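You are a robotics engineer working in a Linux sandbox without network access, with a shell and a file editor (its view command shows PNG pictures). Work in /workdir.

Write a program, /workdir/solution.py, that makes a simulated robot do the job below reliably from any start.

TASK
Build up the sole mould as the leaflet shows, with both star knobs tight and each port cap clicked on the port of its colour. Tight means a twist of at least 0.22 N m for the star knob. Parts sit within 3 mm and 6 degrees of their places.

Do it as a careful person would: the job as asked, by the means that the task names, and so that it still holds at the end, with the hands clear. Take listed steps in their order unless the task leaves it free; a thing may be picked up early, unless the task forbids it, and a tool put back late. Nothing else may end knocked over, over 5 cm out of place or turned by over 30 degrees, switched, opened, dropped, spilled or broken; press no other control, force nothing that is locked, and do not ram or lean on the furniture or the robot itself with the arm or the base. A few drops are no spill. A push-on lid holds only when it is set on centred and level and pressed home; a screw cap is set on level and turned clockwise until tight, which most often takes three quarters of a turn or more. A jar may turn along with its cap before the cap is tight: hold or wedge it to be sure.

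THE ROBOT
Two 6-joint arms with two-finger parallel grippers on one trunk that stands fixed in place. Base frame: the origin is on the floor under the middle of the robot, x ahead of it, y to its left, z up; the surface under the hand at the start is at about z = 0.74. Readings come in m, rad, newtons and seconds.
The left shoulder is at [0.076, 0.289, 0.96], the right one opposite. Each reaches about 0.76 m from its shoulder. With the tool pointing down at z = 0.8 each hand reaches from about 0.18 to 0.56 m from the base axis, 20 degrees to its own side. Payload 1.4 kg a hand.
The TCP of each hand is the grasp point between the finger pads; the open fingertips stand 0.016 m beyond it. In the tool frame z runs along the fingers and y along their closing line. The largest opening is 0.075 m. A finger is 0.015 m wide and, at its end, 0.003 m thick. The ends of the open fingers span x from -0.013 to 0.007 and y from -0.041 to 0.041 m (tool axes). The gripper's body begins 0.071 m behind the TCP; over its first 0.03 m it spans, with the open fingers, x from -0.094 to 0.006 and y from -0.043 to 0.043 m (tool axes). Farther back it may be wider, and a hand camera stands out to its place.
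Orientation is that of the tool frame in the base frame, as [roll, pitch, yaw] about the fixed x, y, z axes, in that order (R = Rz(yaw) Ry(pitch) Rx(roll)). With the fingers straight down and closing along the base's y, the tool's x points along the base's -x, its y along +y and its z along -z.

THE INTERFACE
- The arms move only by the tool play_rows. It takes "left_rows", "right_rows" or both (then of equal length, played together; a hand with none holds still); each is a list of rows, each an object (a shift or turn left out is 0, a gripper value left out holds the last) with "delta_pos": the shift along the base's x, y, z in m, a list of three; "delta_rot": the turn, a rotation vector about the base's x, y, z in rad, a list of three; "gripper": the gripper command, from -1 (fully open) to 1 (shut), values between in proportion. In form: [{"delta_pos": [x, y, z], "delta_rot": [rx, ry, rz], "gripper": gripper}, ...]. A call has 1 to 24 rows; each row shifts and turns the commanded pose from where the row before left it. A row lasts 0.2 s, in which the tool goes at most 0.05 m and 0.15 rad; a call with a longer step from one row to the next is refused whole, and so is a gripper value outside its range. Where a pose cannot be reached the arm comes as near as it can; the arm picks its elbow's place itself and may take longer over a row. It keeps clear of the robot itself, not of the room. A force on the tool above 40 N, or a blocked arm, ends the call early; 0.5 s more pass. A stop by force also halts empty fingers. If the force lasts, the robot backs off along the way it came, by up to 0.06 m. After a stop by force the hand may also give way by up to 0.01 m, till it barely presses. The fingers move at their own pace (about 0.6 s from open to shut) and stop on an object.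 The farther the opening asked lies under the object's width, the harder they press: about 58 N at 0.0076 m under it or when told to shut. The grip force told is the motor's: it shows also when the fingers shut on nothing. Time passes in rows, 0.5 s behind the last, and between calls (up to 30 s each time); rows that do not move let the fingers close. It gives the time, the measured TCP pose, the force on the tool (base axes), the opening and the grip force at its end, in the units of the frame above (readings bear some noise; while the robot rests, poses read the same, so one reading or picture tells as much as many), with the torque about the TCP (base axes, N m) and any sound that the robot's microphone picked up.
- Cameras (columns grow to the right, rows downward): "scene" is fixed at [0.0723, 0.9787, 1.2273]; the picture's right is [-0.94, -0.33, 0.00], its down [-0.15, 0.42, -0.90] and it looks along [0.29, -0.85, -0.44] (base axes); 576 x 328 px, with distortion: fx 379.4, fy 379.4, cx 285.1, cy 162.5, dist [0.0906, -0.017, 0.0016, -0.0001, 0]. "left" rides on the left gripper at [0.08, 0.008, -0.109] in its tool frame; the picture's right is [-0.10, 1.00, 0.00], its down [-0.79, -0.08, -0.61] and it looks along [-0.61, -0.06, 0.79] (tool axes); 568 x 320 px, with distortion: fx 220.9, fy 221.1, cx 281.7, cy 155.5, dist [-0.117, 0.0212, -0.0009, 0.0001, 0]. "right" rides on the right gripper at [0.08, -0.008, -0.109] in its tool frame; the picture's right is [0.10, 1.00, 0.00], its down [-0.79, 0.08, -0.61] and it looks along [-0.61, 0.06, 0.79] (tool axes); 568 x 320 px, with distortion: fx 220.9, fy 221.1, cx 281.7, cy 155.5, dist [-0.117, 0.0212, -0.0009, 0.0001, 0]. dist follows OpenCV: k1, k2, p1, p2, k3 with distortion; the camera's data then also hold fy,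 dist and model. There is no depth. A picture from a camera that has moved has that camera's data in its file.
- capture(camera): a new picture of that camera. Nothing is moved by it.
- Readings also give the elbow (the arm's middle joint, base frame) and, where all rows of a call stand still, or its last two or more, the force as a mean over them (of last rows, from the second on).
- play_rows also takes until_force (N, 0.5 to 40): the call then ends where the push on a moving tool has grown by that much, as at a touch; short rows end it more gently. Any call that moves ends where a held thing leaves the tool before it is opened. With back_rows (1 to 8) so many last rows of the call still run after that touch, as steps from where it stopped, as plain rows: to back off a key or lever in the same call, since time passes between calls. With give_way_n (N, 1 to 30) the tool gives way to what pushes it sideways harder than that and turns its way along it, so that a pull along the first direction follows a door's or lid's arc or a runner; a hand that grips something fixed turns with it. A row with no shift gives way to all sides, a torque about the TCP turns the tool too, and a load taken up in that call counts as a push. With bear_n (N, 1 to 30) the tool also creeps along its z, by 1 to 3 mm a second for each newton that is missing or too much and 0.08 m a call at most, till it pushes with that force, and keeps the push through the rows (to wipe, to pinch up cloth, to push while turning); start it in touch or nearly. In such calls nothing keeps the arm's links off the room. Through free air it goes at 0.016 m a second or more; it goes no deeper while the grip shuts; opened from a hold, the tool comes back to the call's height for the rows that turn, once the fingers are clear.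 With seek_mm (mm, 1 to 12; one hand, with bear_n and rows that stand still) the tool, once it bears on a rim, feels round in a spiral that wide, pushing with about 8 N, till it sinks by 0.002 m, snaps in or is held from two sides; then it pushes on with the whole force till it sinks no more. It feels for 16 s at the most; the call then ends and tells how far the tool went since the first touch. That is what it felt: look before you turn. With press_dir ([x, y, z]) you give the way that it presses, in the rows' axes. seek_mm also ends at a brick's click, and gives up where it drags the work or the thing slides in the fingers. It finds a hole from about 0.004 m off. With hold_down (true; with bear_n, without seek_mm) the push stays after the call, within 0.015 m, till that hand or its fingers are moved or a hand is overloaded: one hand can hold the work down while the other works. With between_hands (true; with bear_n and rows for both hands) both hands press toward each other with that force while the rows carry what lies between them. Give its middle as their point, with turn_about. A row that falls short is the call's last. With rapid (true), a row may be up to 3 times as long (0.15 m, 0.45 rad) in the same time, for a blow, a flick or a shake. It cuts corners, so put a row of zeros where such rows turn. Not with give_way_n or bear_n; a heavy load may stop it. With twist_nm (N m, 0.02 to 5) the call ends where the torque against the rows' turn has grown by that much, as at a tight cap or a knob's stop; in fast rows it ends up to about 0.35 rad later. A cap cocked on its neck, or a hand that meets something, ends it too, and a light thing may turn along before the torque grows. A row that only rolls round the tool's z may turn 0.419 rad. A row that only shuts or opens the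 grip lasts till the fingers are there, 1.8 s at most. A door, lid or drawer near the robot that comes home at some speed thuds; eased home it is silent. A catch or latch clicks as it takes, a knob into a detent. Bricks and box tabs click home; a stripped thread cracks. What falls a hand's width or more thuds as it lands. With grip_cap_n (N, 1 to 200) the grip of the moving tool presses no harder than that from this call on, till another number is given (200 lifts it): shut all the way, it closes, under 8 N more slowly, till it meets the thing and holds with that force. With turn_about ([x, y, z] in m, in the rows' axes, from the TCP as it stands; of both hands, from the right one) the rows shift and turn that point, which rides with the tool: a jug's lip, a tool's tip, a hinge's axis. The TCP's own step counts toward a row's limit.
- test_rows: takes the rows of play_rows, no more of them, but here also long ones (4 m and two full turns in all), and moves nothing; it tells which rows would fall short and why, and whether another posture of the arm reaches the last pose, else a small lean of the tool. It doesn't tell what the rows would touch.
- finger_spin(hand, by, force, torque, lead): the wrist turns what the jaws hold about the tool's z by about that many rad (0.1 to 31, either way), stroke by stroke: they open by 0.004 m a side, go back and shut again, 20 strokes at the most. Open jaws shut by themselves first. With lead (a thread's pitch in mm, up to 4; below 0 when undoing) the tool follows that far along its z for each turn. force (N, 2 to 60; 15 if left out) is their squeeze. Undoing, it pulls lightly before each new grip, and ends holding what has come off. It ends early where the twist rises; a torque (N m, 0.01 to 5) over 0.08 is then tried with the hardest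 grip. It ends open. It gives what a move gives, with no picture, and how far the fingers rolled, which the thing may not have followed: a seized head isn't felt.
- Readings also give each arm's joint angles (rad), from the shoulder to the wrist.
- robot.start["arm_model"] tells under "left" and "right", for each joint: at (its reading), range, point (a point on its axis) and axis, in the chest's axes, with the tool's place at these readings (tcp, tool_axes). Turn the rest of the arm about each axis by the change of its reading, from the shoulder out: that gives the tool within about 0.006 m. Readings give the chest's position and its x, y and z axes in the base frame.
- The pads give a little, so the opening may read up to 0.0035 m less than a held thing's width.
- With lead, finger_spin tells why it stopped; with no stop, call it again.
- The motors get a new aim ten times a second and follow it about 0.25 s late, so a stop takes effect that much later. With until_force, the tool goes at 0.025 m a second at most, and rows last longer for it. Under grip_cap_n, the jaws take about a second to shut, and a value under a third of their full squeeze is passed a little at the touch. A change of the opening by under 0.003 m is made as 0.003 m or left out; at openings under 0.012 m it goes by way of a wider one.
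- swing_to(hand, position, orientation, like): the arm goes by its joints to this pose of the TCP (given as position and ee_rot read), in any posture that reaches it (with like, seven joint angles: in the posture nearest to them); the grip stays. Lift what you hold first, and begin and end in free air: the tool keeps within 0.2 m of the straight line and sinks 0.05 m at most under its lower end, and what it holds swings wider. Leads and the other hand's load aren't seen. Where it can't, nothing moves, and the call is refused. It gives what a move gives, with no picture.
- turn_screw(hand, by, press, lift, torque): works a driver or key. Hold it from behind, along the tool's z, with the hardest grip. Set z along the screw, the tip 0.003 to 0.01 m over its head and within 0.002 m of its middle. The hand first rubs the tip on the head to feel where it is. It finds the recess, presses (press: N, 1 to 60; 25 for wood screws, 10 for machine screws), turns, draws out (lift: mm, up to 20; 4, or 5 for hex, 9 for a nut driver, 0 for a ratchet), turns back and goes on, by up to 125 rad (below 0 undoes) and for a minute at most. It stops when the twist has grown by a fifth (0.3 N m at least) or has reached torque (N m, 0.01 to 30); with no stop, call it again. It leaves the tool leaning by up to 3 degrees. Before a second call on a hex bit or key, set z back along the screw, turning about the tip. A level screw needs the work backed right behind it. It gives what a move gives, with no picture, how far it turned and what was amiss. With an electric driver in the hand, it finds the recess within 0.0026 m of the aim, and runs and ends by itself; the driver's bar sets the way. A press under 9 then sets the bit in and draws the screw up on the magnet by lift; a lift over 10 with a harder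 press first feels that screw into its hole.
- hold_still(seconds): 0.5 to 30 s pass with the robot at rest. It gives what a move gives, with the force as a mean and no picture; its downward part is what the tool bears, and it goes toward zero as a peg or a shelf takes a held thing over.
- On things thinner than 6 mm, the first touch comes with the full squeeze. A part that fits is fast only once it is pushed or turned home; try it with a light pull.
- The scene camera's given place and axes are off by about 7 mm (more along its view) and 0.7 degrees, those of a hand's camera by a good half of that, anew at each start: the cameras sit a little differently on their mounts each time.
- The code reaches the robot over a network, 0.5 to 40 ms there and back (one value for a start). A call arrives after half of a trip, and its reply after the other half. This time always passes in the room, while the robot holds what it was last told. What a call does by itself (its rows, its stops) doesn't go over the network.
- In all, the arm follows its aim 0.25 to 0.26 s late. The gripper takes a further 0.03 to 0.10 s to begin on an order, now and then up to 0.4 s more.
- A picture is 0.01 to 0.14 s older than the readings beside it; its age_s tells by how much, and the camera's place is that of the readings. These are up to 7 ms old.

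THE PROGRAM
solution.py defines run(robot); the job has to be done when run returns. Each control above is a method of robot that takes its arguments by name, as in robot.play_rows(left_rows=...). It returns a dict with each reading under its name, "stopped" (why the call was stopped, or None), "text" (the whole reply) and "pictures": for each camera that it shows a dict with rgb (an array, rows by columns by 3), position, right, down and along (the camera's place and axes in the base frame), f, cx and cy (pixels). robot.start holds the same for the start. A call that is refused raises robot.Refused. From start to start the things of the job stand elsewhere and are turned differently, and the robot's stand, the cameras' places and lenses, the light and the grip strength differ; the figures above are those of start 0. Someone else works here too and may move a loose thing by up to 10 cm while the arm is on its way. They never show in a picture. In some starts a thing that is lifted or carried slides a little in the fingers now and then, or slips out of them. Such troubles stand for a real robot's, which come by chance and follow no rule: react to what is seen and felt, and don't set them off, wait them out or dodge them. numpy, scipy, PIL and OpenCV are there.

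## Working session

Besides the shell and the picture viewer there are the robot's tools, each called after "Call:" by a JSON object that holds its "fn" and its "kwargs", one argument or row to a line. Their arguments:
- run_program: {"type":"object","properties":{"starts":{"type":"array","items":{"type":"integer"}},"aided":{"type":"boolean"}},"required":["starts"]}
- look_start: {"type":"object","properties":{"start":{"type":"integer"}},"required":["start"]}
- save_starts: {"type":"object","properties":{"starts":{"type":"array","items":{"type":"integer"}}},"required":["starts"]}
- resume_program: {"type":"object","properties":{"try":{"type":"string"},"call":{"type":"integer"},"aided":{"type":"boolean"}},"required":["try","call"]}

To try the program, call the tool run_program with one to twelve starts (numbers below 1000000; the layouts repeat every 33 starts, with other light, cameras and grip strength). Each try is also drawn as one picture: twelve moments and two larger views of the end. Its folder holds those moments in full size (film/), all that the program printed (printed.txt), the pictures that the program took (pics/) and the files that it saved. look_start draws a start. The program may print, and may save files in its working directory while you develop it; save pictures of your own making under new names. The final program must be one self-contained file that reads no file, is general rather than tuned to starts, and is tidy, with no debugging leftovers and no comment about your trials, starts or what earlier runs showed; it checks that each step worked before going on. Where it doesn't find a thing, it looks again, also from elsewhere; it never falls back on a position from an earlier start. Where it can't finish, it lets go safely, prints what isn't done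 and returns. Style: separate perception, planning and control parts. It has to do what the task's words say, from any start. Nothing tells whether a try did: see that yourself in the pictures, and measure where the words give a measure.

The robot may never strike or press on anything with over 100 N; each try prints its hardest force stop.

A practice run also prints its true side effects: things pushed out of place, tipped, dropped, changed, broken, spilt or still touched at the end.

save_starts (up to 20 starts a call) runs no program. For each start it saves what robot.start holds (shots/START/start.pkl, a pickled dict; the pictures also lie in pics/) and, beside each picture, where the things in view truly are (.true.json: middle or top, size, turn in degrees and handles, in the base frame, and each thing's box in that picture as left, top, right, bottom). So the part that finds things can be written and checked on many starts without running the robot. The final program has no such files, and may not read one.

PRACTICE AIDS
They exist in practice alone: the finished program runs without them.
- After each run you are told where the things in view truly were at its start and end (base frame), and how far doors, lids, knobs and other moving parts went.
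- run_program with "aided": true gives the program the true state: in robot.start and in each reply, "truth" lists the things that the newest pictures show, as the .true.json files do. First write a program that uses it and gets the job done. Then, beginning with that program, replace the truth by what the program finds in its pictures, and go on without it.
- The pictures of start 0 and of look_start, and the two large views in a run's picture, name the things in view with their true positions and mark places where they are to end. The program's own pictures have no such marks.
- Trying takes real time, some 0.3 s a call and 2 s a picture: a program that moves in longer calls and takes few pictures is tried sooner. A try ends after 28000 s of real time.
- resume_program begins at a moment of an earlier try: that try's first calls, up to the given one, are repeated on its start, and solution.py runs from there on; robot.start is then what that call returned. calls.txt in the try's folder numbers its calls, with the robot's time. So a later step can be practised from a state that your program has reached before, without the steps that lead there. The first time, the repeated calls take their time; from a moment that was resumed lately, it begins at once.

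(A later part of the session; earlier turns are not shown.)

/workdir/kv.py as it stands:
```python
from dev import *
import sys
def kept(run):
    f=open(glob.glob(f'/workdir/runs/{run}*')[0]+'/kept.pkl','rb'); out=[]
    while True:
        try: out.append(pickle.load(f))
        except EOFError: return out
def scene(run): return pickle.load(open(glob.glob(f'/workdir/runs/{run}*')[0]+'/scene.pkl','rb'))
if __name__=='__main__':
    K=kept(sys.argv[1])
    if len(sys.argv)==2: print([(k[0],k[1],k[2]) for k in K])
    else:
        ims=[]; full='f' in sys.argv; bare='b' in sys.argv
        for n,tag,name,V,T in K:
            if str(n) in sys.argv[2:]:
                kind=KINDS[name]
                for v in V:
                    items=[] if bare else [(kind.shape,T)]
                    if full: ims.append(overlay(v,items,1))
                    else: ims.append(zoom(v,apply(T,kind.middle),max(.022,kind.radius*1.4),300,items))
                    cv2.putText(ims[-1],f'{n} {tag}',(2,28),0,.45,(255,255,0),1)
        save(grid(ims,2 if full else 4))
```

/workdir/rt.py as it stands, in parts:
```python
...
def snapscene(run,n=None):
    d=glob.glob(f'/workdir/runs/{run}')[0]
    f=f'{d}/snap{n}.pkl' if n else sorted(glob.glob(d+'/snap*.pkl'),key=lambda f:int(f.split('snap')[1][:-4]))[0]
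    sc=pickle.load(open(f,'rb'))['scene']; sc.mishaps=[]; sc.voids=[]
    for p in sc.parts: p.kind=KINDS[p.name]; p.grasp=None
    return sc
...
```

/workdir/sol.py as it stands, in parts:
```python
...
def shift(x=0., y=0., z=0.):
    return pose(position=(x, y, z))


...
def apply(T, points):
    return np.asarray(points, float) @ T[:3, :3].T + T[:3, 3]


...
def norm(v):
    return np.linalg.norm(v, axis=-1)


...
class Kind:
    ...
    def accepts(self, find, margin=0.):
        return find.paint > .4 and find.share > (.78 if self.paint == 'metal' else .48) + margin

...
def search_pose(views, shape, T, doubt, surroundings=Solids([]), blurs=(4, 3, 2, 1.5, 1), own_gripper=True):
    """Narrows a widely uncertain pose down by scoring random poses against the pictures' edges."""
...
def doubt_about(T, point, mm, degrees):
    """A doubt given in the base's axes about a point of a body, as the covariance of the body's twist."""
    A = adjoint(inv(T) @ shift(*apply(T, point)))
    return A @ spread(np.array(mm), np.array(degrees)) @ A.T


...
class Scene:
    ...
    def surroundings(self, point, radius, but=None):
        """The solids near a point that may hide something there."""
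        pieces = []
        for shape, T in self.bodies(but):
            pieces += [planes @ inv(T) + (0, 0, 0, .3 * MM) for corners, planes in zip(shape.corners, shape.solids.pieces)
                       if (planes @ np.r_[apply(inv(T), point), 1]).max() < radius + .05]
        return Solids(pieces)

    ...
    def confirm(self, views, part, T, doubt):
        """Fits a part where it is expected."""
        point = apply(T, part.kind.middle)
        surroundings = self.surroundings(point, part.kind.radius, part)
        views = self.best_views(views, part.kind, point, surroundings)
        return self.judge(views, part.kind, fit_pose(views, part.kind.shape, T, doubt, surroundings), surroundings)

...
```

```bash
cd /workdir && cat dev.py | head -50; cat rt.py | head -20; grep -n "before\|inspect\|sprue" runs/036_start47/log.txt | tail -50 | cut -c1-170
```

```text
import pickle, json, time, glob
from sol import *
Find.__new__.__defaults__=(0,); Grasp.__new__.__defaults__=(.075,)
np.set_printoptions(precision=1,suppress=True,linewidth=200)
def rdpose(r,h): return pose(Rotation.from_euler('xyz',r[h+'_ee_rot']).as_matrix(),r[h+'_position'])
def campose(p):
    U,_,V=np.linalg.svd(np.array([p['right'],p['down'],p['along']],float).T); return pose(U@V,p['position'])
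def load(run):
    D=pickle.load(open(f'/workdir/runs/{run}/log.pkl','rb')); s=int(run.split('start')[1])
    S=pickle.load(open(f'/workdir/shots/{s}/start.pkl','rb')); K={h:Linkage(h,S['chest position']) for h in HANDS}
    cal=Calibration(K,{h:inv(rdpose(S,h))@campose(S['pictures'][h]) for h in HANDS})
    V=[View(l['pic'],l['hand'],K[l['hand']].angles(rdpose(l['r'],l['hand'])),l['r'][l['hand']+'_grip_width']) for l in D['log']]
    for v in V: cal.locate(v)
    return cal,V
def truth(s):
    out={}
    for f in glob.glob(f'/workdir/shots/{s%33}/pics/*.true.json'):
        for t in json.load(open(f))['things']: out[(t['name'],tuple(t['centre']))]=t
    return list(out.values())
def grid(ims,cols):
    h=max(i.shape[0] for i in ims); w=max(i.shape[1] for i in ims); M=np.zeros((-(-len(ims)//cols)*h,cols*w,3),np.uint8)
    for k,i in enumerate(ims): M[k//cols*h:k//cols*h+i.shape[0],k%cols*w:k%cols*w+i.shape[1]]=np.clip(i,0,255)
    return M
def save(im,name='a'): cv2.imwrite(f'/workdir/v/{name}.png',np.ascontiguousarray(im[:,:,::-1]))
def overlay(v,items,s=2,crop=None,block=True):
    im=cv2.resize(v.rgb,None,fx=s,fy=s,interpolation=cv2.INTER_CUBIC)
    for shape,T in items:
        e=Edges(v,shape,T,v.blockers if block else Solids([])).pair(1.5); hit=e.hits(T)
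        for u,k in zip(e.pixels,hit): cv2.circle(im,(int(((u[0]+.5)*s-.5)*16),int(((u[1]+.5)*s-.5)*16)),14,(0,255,0) if k else (255,0,255),-1,cv2.LINE_AA,4)
    if crop is not None:
        x0,y0,x1,y1=[max(0,int(c*s)) for c in crop]; im=im[y0:y1,x0:x1]
    return im
def around(v,T,shape,m=12):
    u=v.project(apply(T,np.vstack(shape.corners))); return (*(u.min(0)-m),*(u.max(0)+m))
def zoom(v,X,r,n=190,items=(),block=None,gain=1.):
    e=v.camera[:3,3]; z=unit(X-e); x=unit(np.cross(z,(0,0,1.001))); y=np.cross(z,x); a=(np.arange(n)+.5)/n*2*r-r
    P=X+a[None,:,None]*x+a[:,None,None]*y; im=np.clip(v.sample(v.rgb,v.project(P),cv2.INTER_CUBIC)*gain,0,255).astype(np.uint8)
    for shape,T in items:
        ed=Edges(v,shape,T,v.blockers+(block or Solids([]))).pair(1.5); hit=ed.hits(T); Q=apply(T,ed.points)-e; Q=Q/(Q@z)[:,None]*norm(X-e)
        for u,k in zip((np.c_[Q@x,Q@y]+r)/2/r*n-.5,hit): cv2.circle(im,tuple(np.int32(u*16)),16,(0,255,0) if k else (255,0,255),-1,cv2.LINE_AA,4)
    cv2.putText(im,'%d %d'%(np.degrees(np.arccos(-z[2])),norm(X-e)*1e3),(2,12),0,.4,(255,255,0),1); return im
"""offline routes: rt.py LAYOUT… (from the true places) """
from kv import *
from u2 import TN
def az(T): return f"t{np.arctan2(-T[2,0],-T[2,2])/DEG:.0f}"
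def snapscene(run,n=None):
    d=glob.glob(f'/workdir/runs/{run}')[0]
    f=f'{d}/snap{n}.pkl' if n else sorted(glob.glob(d+'/snap*.pkl'),key=lambda f:int(f.split('snap')[1][:-4]))[0]
    sc=pickle.load(open(f,'rb'))['scene']; sc.mishaps=[]; sc.voids=[]
    for p in sc.parts: p.kind=KINDS[p.name]; p.grasp=None
    return sc
def truescene(s):
    sc=snapscene('029_start7'); cal=sc.calibration; cal.values=cal.values*0; tr=[]
    for t in truth(s):
        if not any(u['name']==t['name'] and norm(np.subtract(u['centre'],t['centre']))<.008 for u in tr): tr.append(t)
    b=[t for t in tr if t['name']=='mould base'][0]; cal.marks['base']=flat(*b['centre'][:2],.762,b['yaw']*DEG)
    pins=sorted([t['centre'] for t in tr if t['name']=='guide pin'],key=lambda c:c[1]); d=np.subtract(pins[-1],pins[0]); yaw=np.arctan2(d[1],d[0])-np.pi/2
    cal.marks['parts board']=flat(*np.mean(pins,0)[:2],.748,yaw)@shift(-.115,-.037)
    pl=[t for t in tr if t['name']=='core plate'][0]; cal.marks['plates board']=flat(*pl['centre'][:2],.748,(pl['yaw']+90)*DEG)@shift(-.085,0)
    sc.parts=[Part(st.kind) for st in STEPS]; sc.leaflet=None
    for t in tr:
474:[1267]   inspect sprue ['0.10'] paint 0.00 ends 0.0 lean 0 [ 0.4 -0.1  0.1]
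475:[1400]   inspect sprue ['0.87', '0.86'] paint 0.99 ends 0.0 lean 90 [ 0.2 -0.2 -0. ]
476:[1400] sprue right tight False cost 7.0 tilt 45 touch [0. 0. 8.]
477:[1404]   before 0.21 paint 0.92 [-0.3  0.1 -0.1 -0.  -0.   0. ]
478:[1404] the sprue is no longer there
479:[1411]   inspect sprue ['0.88', '0.89'] paint 0.99 ends 0.0 lean 90 [ 0.3  0.7 -0.1]
480:[1411] sprue right tight False cost 7.1 tilt 45 touch [0. 0. 8.]
481:[1416]   before 0.15 paint 0.94 [-0.2 -0.5 -0.1 -0.  -0.   0.3]
482:[1416] the sprue is no longer there
483:[1422]   inspect sprue ['0.78', '0.79'] paint 0.99 ends 0.0 lean 90 [-0.1 -1.5  0.2]
484:[1422] sprue right tight False cost 7.0 tilt 45 touch [0. 0. 8.]
485:[1427]   before 0.15 paint 0.94 [-0.2 -0.1 -0.  -0.   0.  -0.2]
486:[1427] the sprue is no longer there
487:[1433]   inspect sprue ['0.92', '0.94'] paint 0.99 ends 0.0 lean 90 [ 0.2  1.4 -0.3]
488:[1433] sprue right tight False cost 7.1 tilt 45 touch [0. 0. 8.]
489:[1437]   before 0.24 paint 0.95 [-0.2 -1.1 -0.1 -0.  -0.   0.3]
490:[1437] the sprue is no longer there
491:[1444]   inspect sprue ['0.91', '0.85'] paint 0.99 ends 0.0 lean 89 [ 0.2  0.  -0.4]
492:[1444] sprue right tight False cost 7.3 tilt 44 touch [0. 0. 8.]
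493:[1449]   before 0.35 paint 0.87 [-1.6 -1.1 -0.3 -0.  -0.   0.1]
494:[1449] the sprue is no longer there
495:[1457]   inspect sprue ['0.79', '0.79'] paint 0.99 ends 0.0 lean 90 [-0.4 -1.5  0.8]
496:[1457] sprue right tight False cost 7.0 tilt 45 touch [0. 0. 8.]
497:[1461]   before 0.26 paint 0.94 [ 0.   0.4 -0.  -0.  -0.  -0. ]
498:[1461] the sprue is no longer there
499:[1468]   inspect sprue ['0.87', '0.87'] paint 0.99 ends 0.0 lean 90 [ 0.2  1.7 -0.8]
500:[1468] sprue right tight False cost 7.3 tilt 45 touch [0. 0. 8.]
501:[1473]   before 0.19 paint 0.92 [-0.4 -0.4 -0.1 -0.  -0.  -0.1]
502:[1473] the sprue is no longer there
503:[1482]   inspect sprue ['0.82', '0.82'] paint 0.99 ends 0.0 lean 90 [ 0.1 -0.6  0.2]
504:[1482] sprue right tight False cost 7.2 tilt 45 touch [0. 0. 8.]
505:[1487]   before 0.27 paint 0.96 [-0.1 -0.2 -0.1 -0.  -0.   0.2]
506:[1487] the sprue is no longer there
507:[1495]   inspect sprue ['0.84', '0.83'] paint 0.99 ends 0.0 lean 90 [-0.2 -0.8  0.4]
508:[1495] sprue right tight False cost 7.0 tilt 45 touch [0. 0. 8.]
509:[1499]   before 0.23 paint 0.94 [ 0.1  0.4 -0.1 -0.  -0.  -0.2]
510:[1499] the sprue is no longer there
511:[1506]   inspect sprue ['0.84', '0.85'] paint 0.99 ends 0.0 lean 90 [ 0.1  1.  -0.3]
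512:[1506] sprue right tight False cost 7.1 tilt 45 touch [0. 0. 8.]
513:[1510]   before 0.21 paint 0.94 [-0.3 -0.5 -0.1 -0.  -0.  -0. ]
514:[1510] the sprue is no longer there
515:[1518]   inspect sprue ['0.85', '0.87'] paint 0.99 ends 0.0 lean 90 [ 0.  -0.6  0.3]
516:[1518] sprue right tight False cost 7.0 tilt 45 touch [0. 0. 8.]
517:[1522]   before 0.26 paint 0.92 [-0.4  0.3 -0.1 -0.  -0.   0.1]
518:[1522] the sprue is no longer there
519:[1531]   inspect sprue ['0.85', '0.84'] paint 0.99 ends 0.0 lean 90 [-0.3  0.   0.1]
520:[1531] sprue right tight False cost 7.0 tilt 45 touch [0. 0. 8.]
521:[1535]   before 0.23 paint 0.92 [-0.4 -1.2 -0.1 -0.  -0.   0.2]
522:[1535] the sprue is no longer there
538:sol.Trouble: the sprue does not go onto its seat
```

```bash
cd /workdir && sed -n 1,351p src/d_vision.py | grep -n "^def \|^class \|    def " 
```

```text
7:class View:
11:    def __init__(self, picture, hand, reading, width, load=0.):
23:    def pixels(self, points):
32:    def from_tool(self):
38:    def project(self, points):
41:    def rays(self, pixels):
48:    def on_plane(self, pixels, z):
52:    def inside(self, pixels, border=3):
55:    def shows(self, points, surroundings=Solids([])):
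61:    def crop(self, pixels, border):
68:    def colours(self, pixels):
72:    def gripper_mask(self):
78:    def look_at(self, points):
86:    def sample(image, pixels, method=cv2.INTER_LINEAR):
90:class Edges:
93:    def __init__(self, view, shape, T, blockers):
106:    def agreement(self, twists, blur):
118:    def pair(self, reach):
137:    def misses(self, T):
144:    def equations(self, T, scale):
149:    def hits(self, T):
153:def edge_field(image, blur):
162:def doubled(normals):
167:def search_pose(views, shape, T, doubt, surroundings=Solids([]), blurs=(4, 3, 2, 1.5, 1), own_gripper=True):
180:class TopView:
186:    def __init__(self, views, region, z, step, relief=None):
202:    def mean(self, measure, channels=1):
210:    def match(self, channels, template, yaws):
224:    def peaks(self, score, yaw, count, apart):
238:def fit_pose(views, shape, T, doubt, surroundings=Solids([]), reaches=(4, 3, 2, 1.5), own_gripper=True):
261:class Calibration:
271:    def __init__(self, linkages, mounts):
279:    def columns(self, name):
283:    def mark(self, name):
287:    def mount(self, hand):
291:    def stand(self, hand):
295:    def true_frames(self, hand, q, torque):
299:    def tool(self, hand, q, load=0.):
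302:    def angles(self, hand, T, load=None):
308:    def locate(self, view):
313:    def predict(self, hand, q, torque, name):
326:    def doubt_of(self, view, name):
331:    def add(self, view, name, fit):
335:    def solve(self, rounds=2, robust=True):
348:    def carry_on(self, drift):
```

```bash
cd /workdir && cat src/d_vision.py
```

```text
# ======================================================================================
# Perception
# ======================================================================================

class View:
    """One picture of a hand camera, with the arm's readings at that moment."""
    LIGHT = np.linspace(0, 1, 256, dtype=np.float32) ** 2.2

    def __init__(self, picture, hand, reading, width, load=0.):
        self.rgb = np.ascontiguousarray(picture['rgb'][..., :3])
        self.focal = np.array([picture['f'], picture['fy']])
        self.centre = np.array([picture['cx'], picture['cy']])
        self.lens = np.array(picture['dist'], float)
        self.size = np.array(self.rgb.shape[1::-1])
        self.hand, self.reading, self.width, self.load = hand, reading, width, load
        self.tool = self.camera = None      # calibrated poses
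        self.blockers = Solids([])
        self.white = None                   # the table's colour
        self.base = None                    # the base's pose as this picture alone shows it

    def pixels(self, points):
        """Where points given in the camera's frame appear."""
        x, y = np.moveaxis(np.clip(points[..., :2] / np.maximum(points[..., 2:], MM), -2, 2), -1, 0)
        k1, k2, p1, p2, k3 = self.lens
        r2 = x * x + y * y
        gain = 1 + r2 * (k1 + r2 * (k2 + r2 * k3))
        return np.stack([x * gain + 2 * p1 * x * y + p2 * (r2 + 2 * x * x),
                         y * gain + p1 * (r2 + 2 * y * y) + 2 * p2 * x * y], -1) * self.focal + self.centre

    def from_tool(self):
        """The same view with the tool frame in the place of the base frame."""
        view, back = copy.copy(self), inv(self.tool)
        view.tool, view.camera, view.blockers = np.eye(4), back @ self.camera, self.blockers.placed(back)
        return view

    def project(self, points):
        return self.pixels(apply(inv(self.camera), points))

    def rays(self, pixels):
        """The viewing directions of pixels, in the base frame."""
        K = np.array([[self.focal[0], 0, self.centre[0]], [0, self.focal[1], self.centre[1]], [0, 0, 1]])
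        xy = cv2.undistortPointsIter(np.array(pixels, float).reshape(-1, 1, 2), K, self.lens, None, None,
                                     (3, 30, 1e-7)).reshape(-1, 2)
        return np.c_[xy, np.ones(len(xy))] @ self.camera[:3, :3].T

    def on_plane(self, pixels, z):
        rays, eye = self.rays(pixels), self.camera[:3, 3]
        return eye + rays * (z - eye[2]) / np.minimum(rays[:, 2:], -1e-3)

    def inside(self, pixels, border=3):
        return ((pixels > border) & (pixels < self.size - 1 - border)).all(-1)

    def shows(self, points, surroundings=Solids([])):
        seen = apply(inv(self.camera), points)
        shown = self.inside(self.pixels(seen)) & (seen[:, 2] > np.maximum(.03, .4 * norm(seen)))
        shown[shown] = ~surroundings.hide(points[shown], self.camera[:3, 3])
        return shown

    def crop(self, pixels, border):
        """The part of the picture round some pixels, and its corner."""
        x, y, width, height = cv2.boundingRect(np.float32(pixels.reshape(-1, 2)))
        low = np.clip((x - border, y - border), 0, self.size - 8).astype(int)
        high = np.clip((x + width + border, y + height + border), low + 8, self.size).astype(int)
        return self.rgb[low[1]:high[1], low[0]:high[0]], low

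    def colours(self, pixels):
        """The colours at some pixels, relative to the table's."""
        return self.sample(self.rgb, pixels[None])[0] / self.white if len(pixels) else np.zeros((0, 3))

    def gripper_mask(self):
        mask = np.zeros(self.rgb.shape[:2], np.uint8)
        for corners in gripper_shape(self.width).corners:
            cv2.fillConvexPoly(mask, cv2.convexHull(self.project(apply(self.tool, corners)).astype(np.int32)), 1)
        return cv2.dilate(mask, np.ones((7, 7)))

    def look_at(self, points):
        """The colours at a grid of level points, and how well each is seen (0: not at all)."""
        pixels, away = self.project(points), self.camera[:3, 3] - points
        free = self.inside(pixels, 1) & (self.sample(self.gripper_mask(), pixels, cv2.INTER_NEAREST) == 0)
        free &= -away @ self.camera[:3, 2] > .4 * norm(away)
        return self.sample(self.rgb, pixels).astype(np.float32), free * away[..., 2] ** 3 / norm(away) ** 5

    @staticmethod
    def sample(image, pixels, method=cv2.INTER_LINEAR):
        return cv2.remap(image, pixels.astype(np.float32), None, method, borderMode=cv2.BORDER_REPLICATE)


class Edges:
    """A shape's edges in one view, each paired with the best contrast step across it."""

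    def __init__(self, view, shape, T, blockers):
        body = inv(view.camera) @ T
        points, tangents = shape.outline(inv(body)[:3, 3])
        keep = view.shows(apply(T, points), blockers)
        self.view, self.points, seen = view, points[keep], apply(body, points[keep])
        self.pixels = view.pixels(seen)
        slopes = np.stack([view.pixels(seen + e) - self.pixels for e in np.eye(3) * 1e-5], -1) / 1e-5
        ways = unit(np.einsum('nij,nj->ni', slopes, tangents[keep] @ body[:3, :3].T))
        self.normals = ways[:, ::-1] * (1, -1)
        self.gains = np.einsum('ni,nij->nj', self.normals, slopes) * seen[:, 2:]
        self.slopes = slopes @ body[:3, :3]
        self.offsets, self.strength = np.zeros((2, len(seen)))

    def agreement(self, twists, blur):
        """For each small displacement of the shape, how many of its edges meet like edges in the picture."""
        if not len(self.points):
            return np.zeros(len(twists))
        thin = 1 + len(self.points) // 150
        slopes, points = self.slopes[::thin], self.points[::thin]
        slopes = np.dstack([slopes, np.cross(points[:, None], slopes)]).astype(np.float32)
        pixels = np.float32(self.pixels[::thin]) + np.tensordot(np.float32(twists), slopes, (1, 2))
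        image, corner = self.view.crop(pixels, 3 * blur + 3)
        field = View.sample(edge_field(image, blur), pixels - np.float32(corner))
        return thin * np.tensordot(field, np.float32(doubled(self.normals[::thin])), 2)

    def pair(self, reach):
        """Looks for the contrast steps within so many pixels."""
        if not len(self.points):
            return self
        ways, steps = self.normals[:, ::-1] * (-1, 1), np.arange(-reach - 1.5, reach + 1.6, .5)
        lines = self.pixels[:, None] + steps[:, None] * self.normals[:, None]
        image, corner = self.view.crop(lines, 4)
        light = cv2.LUT(image, View.LIGHT)
        profile = sum(View.sample(light, lines - corner + k * ways[:, None], cv2.INTER_CUBIC) for k in (-1, 0, 1)) / 3
        slope, steps = norm(profile[:, 2:] - profile[:, :-2]), steps[1:-1]
        contrast = 75 * slope / np.sqrt(abs(profile[:, 1:-1].mean(2)) + .004)
        peak = (slope[:, 1:-1] >= slope[:, 2:]) & (slope[:, 1:-1] >= slope[:, :-2])
        score = peak * contrast[:, 1:-1] * np.exp(-.5 * (steps[1:-1] / (.7 * reach)) ** 2)
        rows, best = np.arange(len(score)), score.argmax(1) + 1
        a, b, c = (slope[rows, best + k] for k in (-1, 0, 1))
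        self.offsets = steps[best] + .25 * np.clip((a - c) / np.minimum(a - 2 * b + c, -1e-9), -1, 1)
        self.strength = contrast[rows, best] * peak[rows, best - 1]
        return self

    def misses(self, T):
        """How far each edge lies from its contrast step, in pixels, and how the pose changes that."""
        body = inv(self.view.camera) @ T
        seen = apply(body, self.points)
        pull = self.gains @ body[:3, :3] / seen[:, 2:]
        return (self.gains * seen).sum(1) / seen[:, 2] - self.offsets, np.c_[pull, np.cross(self.points, pull)]

    def equations(self, T, scale):
        miss, J = self.misses(T)
        weight = np.clip(self.strength / 4 - .5, 0, 1) / (1 + (miss / scale) ** 2) ** 2 / max(scale, .5) ** 2
        return J.T @ (weight[:, None] * J), J.T @ (weight * miss)

    def hits(self, T):
        return (abs(self.misses(T)[0]) < .6) & (self.strength > 4)


def edge_field(image, blur):
    """Edge directions as doubled angles, of length near 1 wherever there is clear contrast."""
    image = cv2.GaussianBlur(image.astype(np.float32), (0, 0), .7)
    gx, gy = (cv2.Sobel(image, cv2.CV_32F, *order) / 8 for order in ((1, 0), (0, 1)))
    xx, yy, xy = (gx * gx).mean(2), (gy * gy).mean(2), (gx * gy).mean(2)
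    field = np.dstack([xx - yy, 2 * xy]) / (xx + yy + 30)[..., None]
    return cv2.GaussianBlur(field, (0, 0), blur)


def doubled(normals):
    x, y = normals.T
    return np.c_[x * x - y * y, 2 * x * y]


def search_pose(views, shape, T, doubt, surroundings=Solids([]), blurs=(4, 3, 2, 1.5, 1), own_gripper=True):
    """Narrows a widely uncertain pose down by scoring random poses against the pictures' edges."""
    random = np.random.default_rng(0)
    for blur in blurs:
        twists = random.multivariate_normal(np.zeros(6), doubt, 3000 if blur == blurs[0] else 1000)
        twists[0] = 0
        score = sum(Edges(v, shape, T, v.blockers + surroundings if own_gripper else surroundings).agreement(twists, blur)
                    for v in views)
        best = twists[np.argsort(-score, kind='stable')[:12]]
        T, doubt = T @ from_twist(best[0]), (best - best[0]).T @ (best - best[0]) / 12 + doubt / 25
    return T


class TopView:
    """A level plane as seen from straight above, in several views; it may be draped over a relief.

    Colours are relative to the table's.
    """

    def __init__(self, views, region, z, step, relief=None):
        x0, x1, y0, y1 = region
        self.corner, self.step = np.array([x0, y0, z]), step
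        self.points = np.dstack(np.meshgrid(np.arange(x0, x1, step), np.arange(y0, y1, step), z))
        if relief:
            self.points[..., 2] = np.maximum(z, relief.at(self.points) + 6 * MM)
        looks = [(np.uint8(colour), np.float32(quality)) for colour, quality in (v.look_at(self.points) for v in views)]
        best = np.max([quality for _, quality in looks], 0)
        self.seen, self.layers = best > 0, []
        for view, (colour, quality) in zip(views, looks):
            weight = cv2.erode(quality * (quality > .25 * best), np.ones((3, 3)))
            x, y, width, height = cv2.boundingRect(np.uint8(weight > 0))
            if min(width, height) > 4:
                window = np.s_[y:y + height, x:x + width]
                self.layers.append((window, colour[window].copy(), np.float32(view.white), weight[window][..., None].copy()))

    def mean(self, measure, channels=1):
        """The mean over the views of something that is measured in a colour picture."""
        total, weights = np.zeros((*self.seen.shape, channels), np.float32), np.full((*self.seen.shape, 1), 1e-9, np.float32)
        for window, colour, white, weight in self.layers:
            total[window] += weight * np.atleast_3d(measure(colour / white))
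            weights[window] += weight
        return total / weights

    def match(self, channels, template, yaws):
        """Best score and its yaw at each place. template(yaw) gives points and their channel weights."""
        best, best_yaw = np.full(self.seen.shape, -np.inf), np.zeros(self.seen.shape)
        for yaw in yaws:
            points, weights = template(yaw)
            cells = np.round(points[:, :2] / self.step).astype(int)
            half = abs(cells).max(0)
            kernel = np.zeros((2 * half[1] + 1, 2 * half[0] + 1, weights.shape[1]), np.float32)
            np.add.at(kernel, tuple((cells + half).T[::-1]), weights)
            score = sum(cv2.filter2D(np.float32(channels[..., k]), -1, kernel[..., k], borderType=cv2.BORDER_CONSTANT)
                        for k in range(weights.shape[1]))
            best_yaw[score > best], best = yaw, np.maximum(best, score)
        return best, best_yaw

    def peaks(self, score, yaw, count, apart):
        """The best few matches as (score, pose)."""
        found, score = [], score.copy()
        for _ in range(count):
            cell = np.unravel_index(score.argmax(), score.shape)
            found.append((score[cell], flat(*self.points[cell], yaw[cell])))
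            score[norm(self.points - self.points[cell]) < apart] = -np.inf
        return found


Fit = namedtuple('Fit', 'pose information hits edges')
PICTURE_NOISE = spread(.3, .08)


def fit_pose(views, shape, T, doubt, surroundings=Solids([]), reaches=(4, 3, 2, 1.5), own_gripper=True):
    """Refines a shape's pose from its edges. With several views each camera may be a little off."""
    start, prior = T, np.linalg.inv(doubt)
    slack = [np.zeros(6) for _ in views]
    for reach in reaches:
        matches = [Edges(v, shape, T @ from_twist(s), v.blockers + surroundings if own_gripper else surroundings).pair(reach)
                   for v, s in zip(views, slack)]
        for _ in range(3):
            information, pull, parts = np.zeros((6, 6)), np.zeros(6), []
            for match, s in zip(matches, slack):
                H, b = match.equations(T @ from_twist(s), .3 * reach)
                A = adjoint(inv(T) @ match.view.tool)
                noise = A @ PICTURE_NOISE @ A.T * (len(views) > 1)
                damping = np.linalg.inv(np.eye(6) + H @ noise)
                parts.append((noise, damping @ H, damping @ (b - H @ s)))
                information, pull = information + parts[-1][1], pull + parts[-1][2]
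            step = -np.linalg.solve(information + prior, pull + prior @ to_twist(inv(start) @ T))
            slack = [-noise @ (b + H @ step) for noise, H, b in parts]
            T = T @ from_twist(step)
    hits = [m.hits(T @ from_twist(s)) for m, s in zip(matches, slack)]
    return Fit(T, information, sum(h.sum() for h in hits), sum(len(h) for h in hits))


class Calibration:
    """Where the arms and their cameras truly are, found from pictures of the landmarks.

    Per arm it estimates six joint offsets, the arm's mounting, the camera's mounting and the
    joints' sag per torque; per landmark its place on the table.
    """
    ARM_DOUBT = np.r_[[.05] * 6, [.012] * 3, [.025] * 3, [.004] * 3, [.008] * 3, 1e-5, .002, .003, .008, .008, 1e-5]
    MARK_DOUBT = np.array([.015, .015, .05])
    MARKS = ('base', 'parts board', 'plates board')

    def __init__(self, linkages, mounts):
        self.linkages, self.mounts = linkages, mounts
        self.doubt = np.r_[self.ARM_DOUBT, self.ARM_DOUBT, np.tile(self.MARK_DOUBT, len(self.MARKS))]
        self.values = np.zeros(len(self.doubt))
        self.covariance = np.diag(self.doubt ** 2)
        self.prior = self.values, np.diag(self.doubt ** -2)
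        self.marks, self.sightings = {}, []

    def columns(self, name):
        first = 24 * HANDS.index(name) if name in HANDS else 48 + 3 * self.MARKS.index(name)
        return slice(first, first + (24 if name in HANDS else 3))

    def mark(self, name):
        x, y, yaw = self.values[self.columns(name)]
        return self.marks[name] @ flat(x, y, 0, yaw)

    def mount(self, hand):
        """The camera's pose in the tool frame."""
        return self.mounts[hand] @ from_twist(self.values[self.columns(hand)][12:18])

    def stand(self, hand):
        origin = shift(*self.linkages[hand].origin)
        return origin @ from_twist(self.values[self.columns(hand)][6:12]) @ inv(origin)

    def true_frames(self, hand, q, torque):
        x, stand = self.values[self.columns(hand)], self.stand(hand)
        return [stand @ F for F in self.linkages[hand].frames(q + x[:6] + x[18:] * torque)]

    def tool(self, hand, q, load=0.):
        return self.true_frames(hand, q, self.linkages[hand].gravity(q, load))[-1]

    def angles(self, hand, T, load=None):
        """The joint readings at which the tool truly has pose T. With no load given, the sag is left out."""
        linkage, x = self.linkages[hand], self.values[self.columns(hand)]
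        q = linkage.angles(inv(self.stand(hand)) @ T) - x[:6]
        return q if load is None else q - x[18:] * linkage.gravity(q, load)

    def locate(self, view):
        view.tool = self.tool(view.hand, view.reading, view.load)
        view.camera = view.tool @ self.mount(view.hand)
        view.blockers = gripper_shape(view.width).solids.placed(view.tool, 1.5 * MM)

    def predict(self, hand, q, torque, name):
        """A landmark's pose in the camera frame, its slope by the estimates, and its noise."""
        J, own = np.zeros((6, len(self.values))), self.columns(hand)
        if name == 'fingers':
            J[:, own][:, 12:18] = -adjoint(self.mount(hand))
            return inv(self.mount(hand)), J, spread(.1, .05)
        linkage, frames, mark = self.linkages[hand], self.true_frames(hand, q, torque), self.mark(name)
        camera, joints = frames[-1] @ self.mount(hand), linkage.twists(frames)
        J[:, own] = -adjoint(inv(mark)) @ np.c_[joints, adjoint(shift(*linkage.origin)), adjoint(camera), joints * torque]
        J[:, self.columns(name)] = np.eye(6)[:, [0, 1, 5]]
        A = adjoint(inv(mark) @ frames[-1])
        return inv(camera) @ mark, J, A @ PICTURE_NOISE @ A.T

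    def doubt_of(self, view, name):
        """The covariance of a landmark's pose as this view should show it."""
        _, J, noise = self.predict(view.hand, view.reading, self.linkages[view.hand].gravity(view.reading, view.load), name)
        return J @ self.covariance @ J.T + noise

    def add(self, view, name, fit):
        torque = self.linkages[view.hand].gravity(view.reading, view.load)
        self.sightings.append((view.hand, view.reading, torque, name, inv(view.camera) @ fit.pose, fit.information))

    def solve(self, rounds=2, robust=True):
        for _ in range(rounds):
            H = self.prior[1]
            b = H @ (self.values - self.prior[0])
            for hand, q, torque, name, seen, information in self.sightings:
                expected, J, noise = self.predict(hand, q, torque, name)
                miss = to_twist(inv(seen) @ expected)
                W = np.linalg.solve(np.eye(6) + information @ noise, information)
                W = W / (1 + robust * (miss @ W @ miss) / 20)
                H, b = H + J.T @ W @ J, b + J.T @ W @ miss
            self.covariance = np.linalg.inv(H)
            self.values = self.values - self.covariance @ b

    def carry_on(self, drift):
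        """Folds all sightings into the prior, and lets the estimates drift by that share of their first doubt."""
        self.covariance = self.covariance + np.diag((drift * self.doubt) ** 2)
        self.prior, self.sightings = (self.values, np.linalg.inv(self.covariance)), []
```

```bash
cd /workdir && cat > w1.py <<'E'
from kv import *
from rt import snapscene
import glob
# last look: tight vs loose confirm over all kept 'before' views
rows=[]
for d in sorted(glob.glob('runs/036*')):
    run=d.split('/')[1]; K=kept(run); snaps=sorted(int(f.split('snap')[1][:-4]) for f in glob.glob(d+'/snap*.pkl'))
    for n,tag,name,V,T in K:
        if tag!='before': continue
        sc=snapscene(run,max(s for s in snaps if s<=n)); kind=KINDS[name]
        part=min((p for p in sc.parts if p.name==name and p.seat is None),key=lambda p: 9 if p.spot is None else norm(p.spot-apply(T,kind.middle)))
        a=sc.confirm(V,part,T,doubt_about(T,kind.middle,(1,1,.3),(.3,.3,1)))
        dbt=doubt_about(T,kind.middle,(2,2,2),(.3,.3,1))
        sur=sc.surroundings(apply(T,kind.middle),kind.radius,part)
        T2=search_pose(V,kind.shape,T,dbt,sur,(3,2,1.5,1))
        b=sc.confirm(V,part,T2,dbt)
        if a.share<.7 or b.share>a.share+.1: print(run,n,name,f'{a.share:.2f} {a.paint:.2f} -> {b.share:.2f} {b.paint:.2f}',(apply(b.pose,kind.middle)-apply(a.pose,kind.middle))*1e3)
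E
time python w1.py
```

```text
036_start36 338 vent 0.75 0.93 -> 0.92 0.93 [-0.7 -0.5  2.2]
036_start36 393 pin 0.47 0.95 -> 0.31 0.95 [  2.6   5.5 -17.1]
036_start36 407 pin 0.28 0.95 -> 0.24 0.95 [4.3 4.7 1. ]
036_start36 422 pin 0.44 0.95 -> 0.33 0.95 [ 1.7  5.8 -1.9]
036_start36 520 pin 0.69 0.95 -> 0.52 0.95 [ 9.1 -5.8 -6.5]
036_start36 642 pin 0.63 0.95 -> 0.61 0.95 [  8.7 -10.6  -5.7]
036_start36 897 sprue 0.58 0.98 -> 0.83 0.97 [-0.9 -2.8 -5.5]
036_start36 939 collar 0.88 0.92 -> 1.00 0.91 [ 1.2  0.9 -3. ]
036_start36 1021 collar 0.76 0.95 -> 1.00 0.91 [-1.8 -0.6 -5.1]
036_start36 1076 knob 0.61 0.98 -> 0.62 0.98 [ 0.   0.1 -0.6]
036_start36 1121 knob 0.50 0.98 -> 0.35 0.98 [ 0.2  1.  -4.8]
036_start36 1436 red cap 0.61 0.97 -> 0.81 0.97 [ 2.4  5.4 -3.1]
036_start36 1472 red cap 0.45 0.97 -> 0.57 0.95 [-0.6 -3.1 -5.6]
036_start36 1568 blue cap 0.68 0.91 -> 0.65 0.92 [ 0.3 -0.7 -1.6]
036_start37 364 pin 0.67 0.95 -> 0.74 0.95 [ 3.9  3.2 -7. ]
036_start37 474 pin 0.44 0.95 -> 0.52 0.95 [  4.7   7.6 -15.1]
036_start37 687 sprue 0.65 0.98 -> 0.88 0.97 [-1.9 -1.6 -4.9]
036_start37 807 collar 0.81 0.93 -> 1.00 0.91 [-0.4 -2.6 -4.8]
036_start37 1187 red cap 0.64 0.97 -> 0.50 0.97 [-0.2 -0.   5.5]
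036_start37 1274 blue cap 0.60 0.93 -> 0.53 0.94 [ 1.3 -0.  -3.8]
036_start37 1305 blue cap 0.68 0.93 -> 0.62 0.93 [ 1.  -1.2 -2.7]
036_start38 314 vent 0.67 0.93 -> 0.92 0.95 [-0.4  2.9 -5.4]
036_start38 788 sprue 0.67 0.98 -> 0.81 0.97 [ 1.6  0.4 -3.3]
036_start38 886 collar 0.00 0.00 -> 0.00 0.00 [-4.4 -0.7 -1.5]
036_start38 1055 knob 0.57 0.96 -> 0.57 0.95 [ 0.3 -0.4 -0.5]
036_start38 1180 knob 0.67 0.97 -> 0.74 0.96 [ 0.5 -1.2 -0.9]
036_start38 1506 red cap 0.56 0.97 -> 0.65 0.96 [ 1.2 -0.4 -4.4]
036_start38 1535 red cap 0.58 0.97 -> 0.48 0.95 [ 1.3  2.5 -6. ]
036_start38 1598 blue cap 0.68 0.97 -> 0.71 0.97 [ 0.2 -0.2 -0.5]
036_start38 1634 blue cap 0.58 0.87 -> 0.43 0.87 [-0.1  0.2 -0.4]
036_start40 206 toe 0.87 0.93 -> 1.00 0.92 [-0.   0.3 -0.4]
036_start40 252 vent 0.61 0.91 -> 1.00 0.95 [ 2.9  1.3 -6.3]
036_start40 399 pin 0.31 0.95 -> 0.28 0.77 [-8.6 11.  -7.5]
036_start40 692 sprue 0.77 0.98 -> 0.88 0.97 [-0.7  1.8 -3.8]
036_start40 774 collar 0.85 0.95 -> 1.00 0.91 [-1.5 -0.5 -3.7]
036_start40 1265 red cap 0.45 0.97 -> 0.55 0.97 [ 0.2  0.1 -2. ]
036_start40 1295 red cap 0.58 0.97 -> 0.67 0.95 [ -3.6  -5.7 -11.8]
036_start41 276 vent 0.83 0.93 -> 1.00 0.95 [ 4.4 -0.1 -7.3]
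036_start41 799 collar 0.85 0.95 -> 1.00 0.91 [ 0.  -2.3 -6. ]
036_start41 849 collar 0.85 0.95 -> 1.00 0.91 [-1.3 -0.5 -5.7]
036_start41 1371 sprue 0.59 0.98 -> 0.97 0.98 [ 3.2  1.2 -2.8]
036_start41 1444 red cap 0.82 0.97 -> 1.00 0.97 [-2.9 -1.1  2.6]
036_start41 1479 red cap 0.53 0.97 -> 0.61 0.97 [-1.5  1.8 -3.3]
036_start41 1491 red cap 0.50 0.97 -> 0.44 0.97 [-0.4 -0.3 -1.2]
036_start42 228 toe 0.83 0.96 -> 1.00 0.96 [-0.3 -0.1 -0.5]
036_start42 330 pin 0.36 0.95 -> 0.00 0.00 [  3.5   9.8 -22.8]
036_start42 452 pin 0.69 0.95 -> 0.65 0.97 [-0.1 -2.1  4.2]
036_start42 804 sprue 0.71 0.98 -> 0.97 0.95 [ 1.3  2.4 -7.7]
036_start42 860 collar 0.69 0.86 -> 0.77 0.90 [ 0.7  1.5 -3. ]
036_start42 903 collar 0.85 0.95 -> 1.00 0.91 [-0.6 -3.1 -6. ]
036_start42 970 knob 0.51 0.84 -> 0.60 0.86 [ 1.2  1.3 -1.6]
036_start42 1014 knob 0.40 0.96 -> 0.36 0.86 [1.3 4.4 2.8]
036_start42 1354 red cap 0.42 0.97 -> 0.56 0.97 [ 2.2  2.4 -3.4]
036_start42 1412 blue cap 0.78 0.83 -> 0.97 0.83 [-1.8 -0.3  0.9]
036_start42 1445 blue cap 0.69 0.90 -> 0.66 0.90 [-0.1 -0.   2.3]
036_start43 295 toe 0.84 0.96 -> 0.99 0.96 [-0.3 -0.4 -1. ]
036_start43 366 vent 0.67 0.93 -> 0.92 0.95 [-2.2 -0.9 -4.3]
036_start43 518 vent 0.58 0.93 -> 0.92 0.95 [ 2.5  3.1 -7.1]
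036_start43 733 pin 0.63 0.95 -> 0.60 0.95 [ 0.1 -1.  -0.9]
036_start43 1114 knob 0.65 0.98 -> 0.60 0.98 [ 0.7 -1.2 -1.2]
036_start43 1529 red cap 0.61 0.97 -> 0.58 0.96 [ 2.6  3.4 -5.2]
036_start43 1595 blue cap 0.69 0.92 -> 0.69 0.93 [ 2.7 -0.7 -5.8]
036_start43 1628 blue cap 0.68 0.96 -> 0.72 0.96 [ 1.   0.1 -2.1]
036_start44 241 vent 0.72 0.92 -> 0.92 0.95 [ 1.5  1.2 -3.7]
036_start44 584 plate 0.86 0.89 -> 0.96 0.89 [0.1 0.1 0.2]
036_start44 634 sprue 0.71 0.95 -> 0.91 0.91 [ 0.2 -2.5 -4.3]
036_start44 666 sprue 0.73 0.98 -> 0.88 0.95 [ 2.4  2.7 -6.9]
036_start44 759 collar 0.87 0.95 -> 1.00 0.91 [-1.5  0.  -4. ]
036_start44 867 knob 0.64 0.96 -> 0.64 0.97 [ 0.9 -0.7 -0.9]
036_start44 1222 red cap 0.63 0.97 -> 0.59 0.97 [ 0.9 -1.5 -0.7]
036_start45 209 waist 0.90 0.82 -> 1.00 0.82 [ 0.1 -0.2 -0.3]
036_start45 347 vent 0.75 0.91 -> 0.92 0.95 [ 1.8  0.2 -3.3]
036_start45 842 sprue 0.58 0.84 -> 0.63 0.84 [-0.5 -0.7 -0.3]
036_start45 898 collar 0.85 0.95 -> 1.00 0.91 [-1.9 -1.5 -6.3]
036_start45 944 collar 0.83 0.90 -> 0.97 0.91 [-0.7  2.3 -4.6]
036_start45 1022 knob 0.50 0.92 -> 0.45 0.95 [ 1.2 -1.3 -1.7]
036_start46 192 waist 0.87 0.81 -> 1.00 0.82 [ 0.1 -0.2 -0.3]
036_start46 426 toe 0.82 0.95 -> 0.97 0.94 [-0.2 -0.1 -0.3]
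036_start46 472 vent 0.61 0.90 -> 1.00 0.95 [ 1.4  3.  -7.6]
036_start46 617 pin 0.78 0.95 -> 0.88 0.95 [ 0.2  1.3 -3.3]
036_start46 666 pin 0.69 0.95 -> 0.74 0.95 [-0.1 -0.  -0.7]
036_start46 828 plate 0.85 0.89 -> 0.96 0.89 [-0.1 -0.   0. ]
036_start46 980 collar 0.84 0.91 -> 1.00 0.91 [ 1.8  1.3 -4.2]
036_start46 1023 collar 0.76 0.85 -> 0.93 0.86 [ 1.5  1.9 -4.6]
036_start46 1070 knob 0.58 0.96 -> 0.70 0.96 [ 0.6 -1.4 -1.7]
036_start46 1412 red cap 0.47 0.97 -> 0.68 0.97 [ 2.5  4.3 -3.6]
036_start46 1547 blue cap 0.56 0.88 -> 0.64 0.87 [-0.  -0.1 -0.7]
036_start47 261 vent 0.72 0.92 -> 0.92 0.95 [-2.9 -1.2 -5.6]
036_start47 457 pin 0.74 0.95 -> 0.86 0.95 [ 4.2 -2.8 -2.5]
036_start47 723 sprue 0.46 0.98 -> 0.87 0.98 [-1.7  1.7 -9.6]
036_start47 865 collar 0.80 0.91 -> 0.97 0.91 [-1.8 -0.6 -3.6]
036_start47 962 knob 0.54 0.91 -> 0.60 0.92 [ 1.5 -0.5 -1.7]
036_start47 1404 sprue 0.24 0.91 -> 0.97 0.84 [ 2.5 -0.1 -2.9]
036_start47 1416 sprue 0.21 0.93 -> 0.97 0.88 [ 3.9 -0.2 -3.5]
036_start47 1427 sprue 0.14 0.93 -> 0.97 0.86 [ 2.6  0.8 -3.5]
036_start47 1437 sprue 0.21 0.94 -> 0.97 0.87 [ 2.5 -0.1 -3.2]
036_start47 1461 sprue 0.26 0.94 -> 0.97 0.87 [ 2.5 -0.2 -3.9]
036_start47 1473 sprue 0.32 0.91 -> 0.97 0.91 [ 4.7 -0.4 -2.8]
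036_start47 1487 sprue 0.29 0.95 -> 0.97 0.91 [ 1.9 -0.2 -2.5]
036_start47 1499 sprue 0.26 0.94 -> 0.97 0.89 [ 1.1  0.2 -2.8]
036_start47 1510 sprue 0.81 0.90 -> 0.94 0.90 [ 7.8 -0.1 -3.4]
036_start47 1522 sprue 0.31 0.92 -> 0.97 0.84 [ 2.3 -0.1 -2.9]
036_start47 1535 sprue 0.84 0.89 -> 0.97 0.91 [ 4.5 -0.1 -2. ]
036_start68 281 vent 0.64 0.93 -> 0.92 0.95 [-3.2 -1.6 -6.2]
036_start68 678 sprue 0.56 0.98 -> 0.77 0.98 [ -0.4  -2.3 -11.2]
036_start68 726 collar 0.83 0.95 -> 1.00 0.91 [ 1.5  1.4 -5. ]
036_start68 804 collar 0.63 0.52 -> 0.53 0.48 [ 2.4  0.2 -4.5]
036_start68 853 knob 0.57 0.99 -> 0.55 0.99 [-2.5  0.3 -5.6]
036_start68 899 knob 0.46 0.79 -> 0.52 0.78 [ 0.7 -0.5 -0.5]
036_start68 1204 red cap 0.42 0.97 -> 0.49 0.97 [ 0.1  0.  -0.7]
real	0m11.812s
user	0m21.314s
sys	0m1.154s
```

```bash
cd /workdir && cat > w1.py <<'E'
from kv import *
from rt import snapscene
import glob
for d in sorted(glob.glob('runs/036*')):
    run=d.split('/')[1]; K=kept(run); snaps=sorted(int(f.split('snap')[1][:-4]) for f in glob.glob(d+'/snap*.pkl'))
    for n,tag,name,V,T in K:
        if tag!='before': continue
        sc=snapscene(run,max(s for s in snaps if s<=n)); kind=KINDS[name]
        part=min((p for p in sc.parts if p.name==name and p.seat is None),key=lambda p: 9 if p.spot is None else norm(p.spot-apply(T,kind.middle)))
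        a=sc.confirm(V,part,T,doubt_about(T,kind.middle,(1,1,.3),(.3,.3,1)))
        if kind.accepts(a,-.12) or a.share>.75: continue
        out=''
        for mm in ((1,1,1.5),(2,2,2)):
            b=sc.confirm(V,part,T,doubt_about(T,kind.middle,mm,(.3,.3,1)))
            out+=f' -> {b.share:.2f} {b.paint:.2f} {(apply(b.pose,kind.middle)-apply(a.pose,kind.middle))*1e3}'
        best=max((sc.confirm(V,part,shift(z=z*MM)@T,doubt_about(T,kind.middle,(1,1,.3),(.3,.3,1))) for z in (-3,-1.5,1.5,3)),key=lambda f:f.share)
        out+=f' | {best.share:.2f} {(apply(best.pose,kind.middle)-apply(a.pose,kind.middle))*1e3}'
        print(run,n,name,f'{a.share:.2f} {a.paint:.2f}',out)
E
time python w1.py; grep -c "no longer there" runs/036*/log.txt
```

```text
036_start36 407 pin 0.28 0.95  -> 0.28 0.95 [ 0.   0.  -0.1] -> 0.28 0.95 [ 0.   0.1 -0.1] | 0.29 [-0.  -0.1  3. ]
036_start38 886 collar 0.00 0.00  -> 0.00 0.00 [0. 0. 0.] -> 0.00 0.00 [0. 0. 0.] | 0.00 [ 0.  0. -3.]
036_start40 399 pin 0.31 0.95  -> 0.33 0.95 [-0.  0. -0.] -> 0.33 0.95 [-0.   0.1 -0.1] | 0.37 [ 0.5 -0.7  1.5]
036_start47 1404 sprue 0.24 0.91  -> 0.97 0.85 [ 0.4 -0.2 -2. ] -> 0.97 0.83 [ 0.7 -0.1 -2.2] | 0.97 [ 1.6 -0.1 -2.6]
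036_start47 1416 sprue 0.21 0.93  -> 0.94 0.88 [ 0.2 -0.3 -2. ] -> 0.94 0.88 [ 0.4 -0.3 -2. ] | 0.94 [ 1.6 -0.3 -2.6]
036_start47 1427 sprue 0.14 0.93  -> 0.97 0.86 [ 0.2  0.7 -2.5] -> 0.97 0.86 [ 0.5  0.7 -2.7] | 0.97 [ 0.9  0.7 -2.8]
036_start47 1437 sprue 0.21 0.94  -> 0.97 0.88 [-0.  -0.1 -2.1] -> 0.97 0.88 [ 0.1 -0.1 -2.2] | 0.97 [ 1.1 -0.1 -2.7]
036_start47 1461 sprue 0.26 0.94  -> 0.97 0.87 [-0.3 -0.2 -2.8] -> 0.97 0.87 [-0.3 -0.2 -2.8] | 0.97 [ 0.1 -0.2 -3. ]
036_start47 1473 sprue 0.32 0.91  -> 0.93 0.90 [ 1.4 -0.4 -1.6] -> 0.93 0.90 [ 1.8 -0.5 -1.7] | 0.97 [ 3.  -0.4 -2.3]
036_start47 1487 sprue 0.29 0.95  -> 0.97 0.91 [ 0.2 -0.1 -1.7] -> 0.97 0.91 [ 0.1 -0.1 -1.7] | 0.97 [ 1.7 -0.2 -2.4]
036_start47 1499 sprue 0.26 0.94  -> 0.97 0.88 [-0.2  0.2 -2.3] -> 0.97 0.88 [-0.2  0.2 -2.3] | 0.97 [ 0.7  0.2 -2.7]
036_start47 1522 sprue 0.31 0.92  -> 0.97 0.85 [ 0.3 -0.1 -2. ] -> 0.97 0.85 [ 0.4 -0.1 -2.1] | 0.97 [ 1.5 -0.1 -2.6]
runs/036_start36/log.txt:2
runs/036_start37/log.txt:0
runs/036_start38/log.txt:1
runs/036_start40/log.txt:1
runs/036_start41/log.txt:1
runs/036_start42/log.txt:0
runs/036_start43/log.txt:0
runs/036_start44/log.txt:0
runs/036_start45/log.txt:0
runs/036_start46/log.txt:0
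runs/036_start47/log.txt:12
runs/036_start68/log.txt:0
real	0m3.740s
user	0m3.527s
sys	0m0.348s
```

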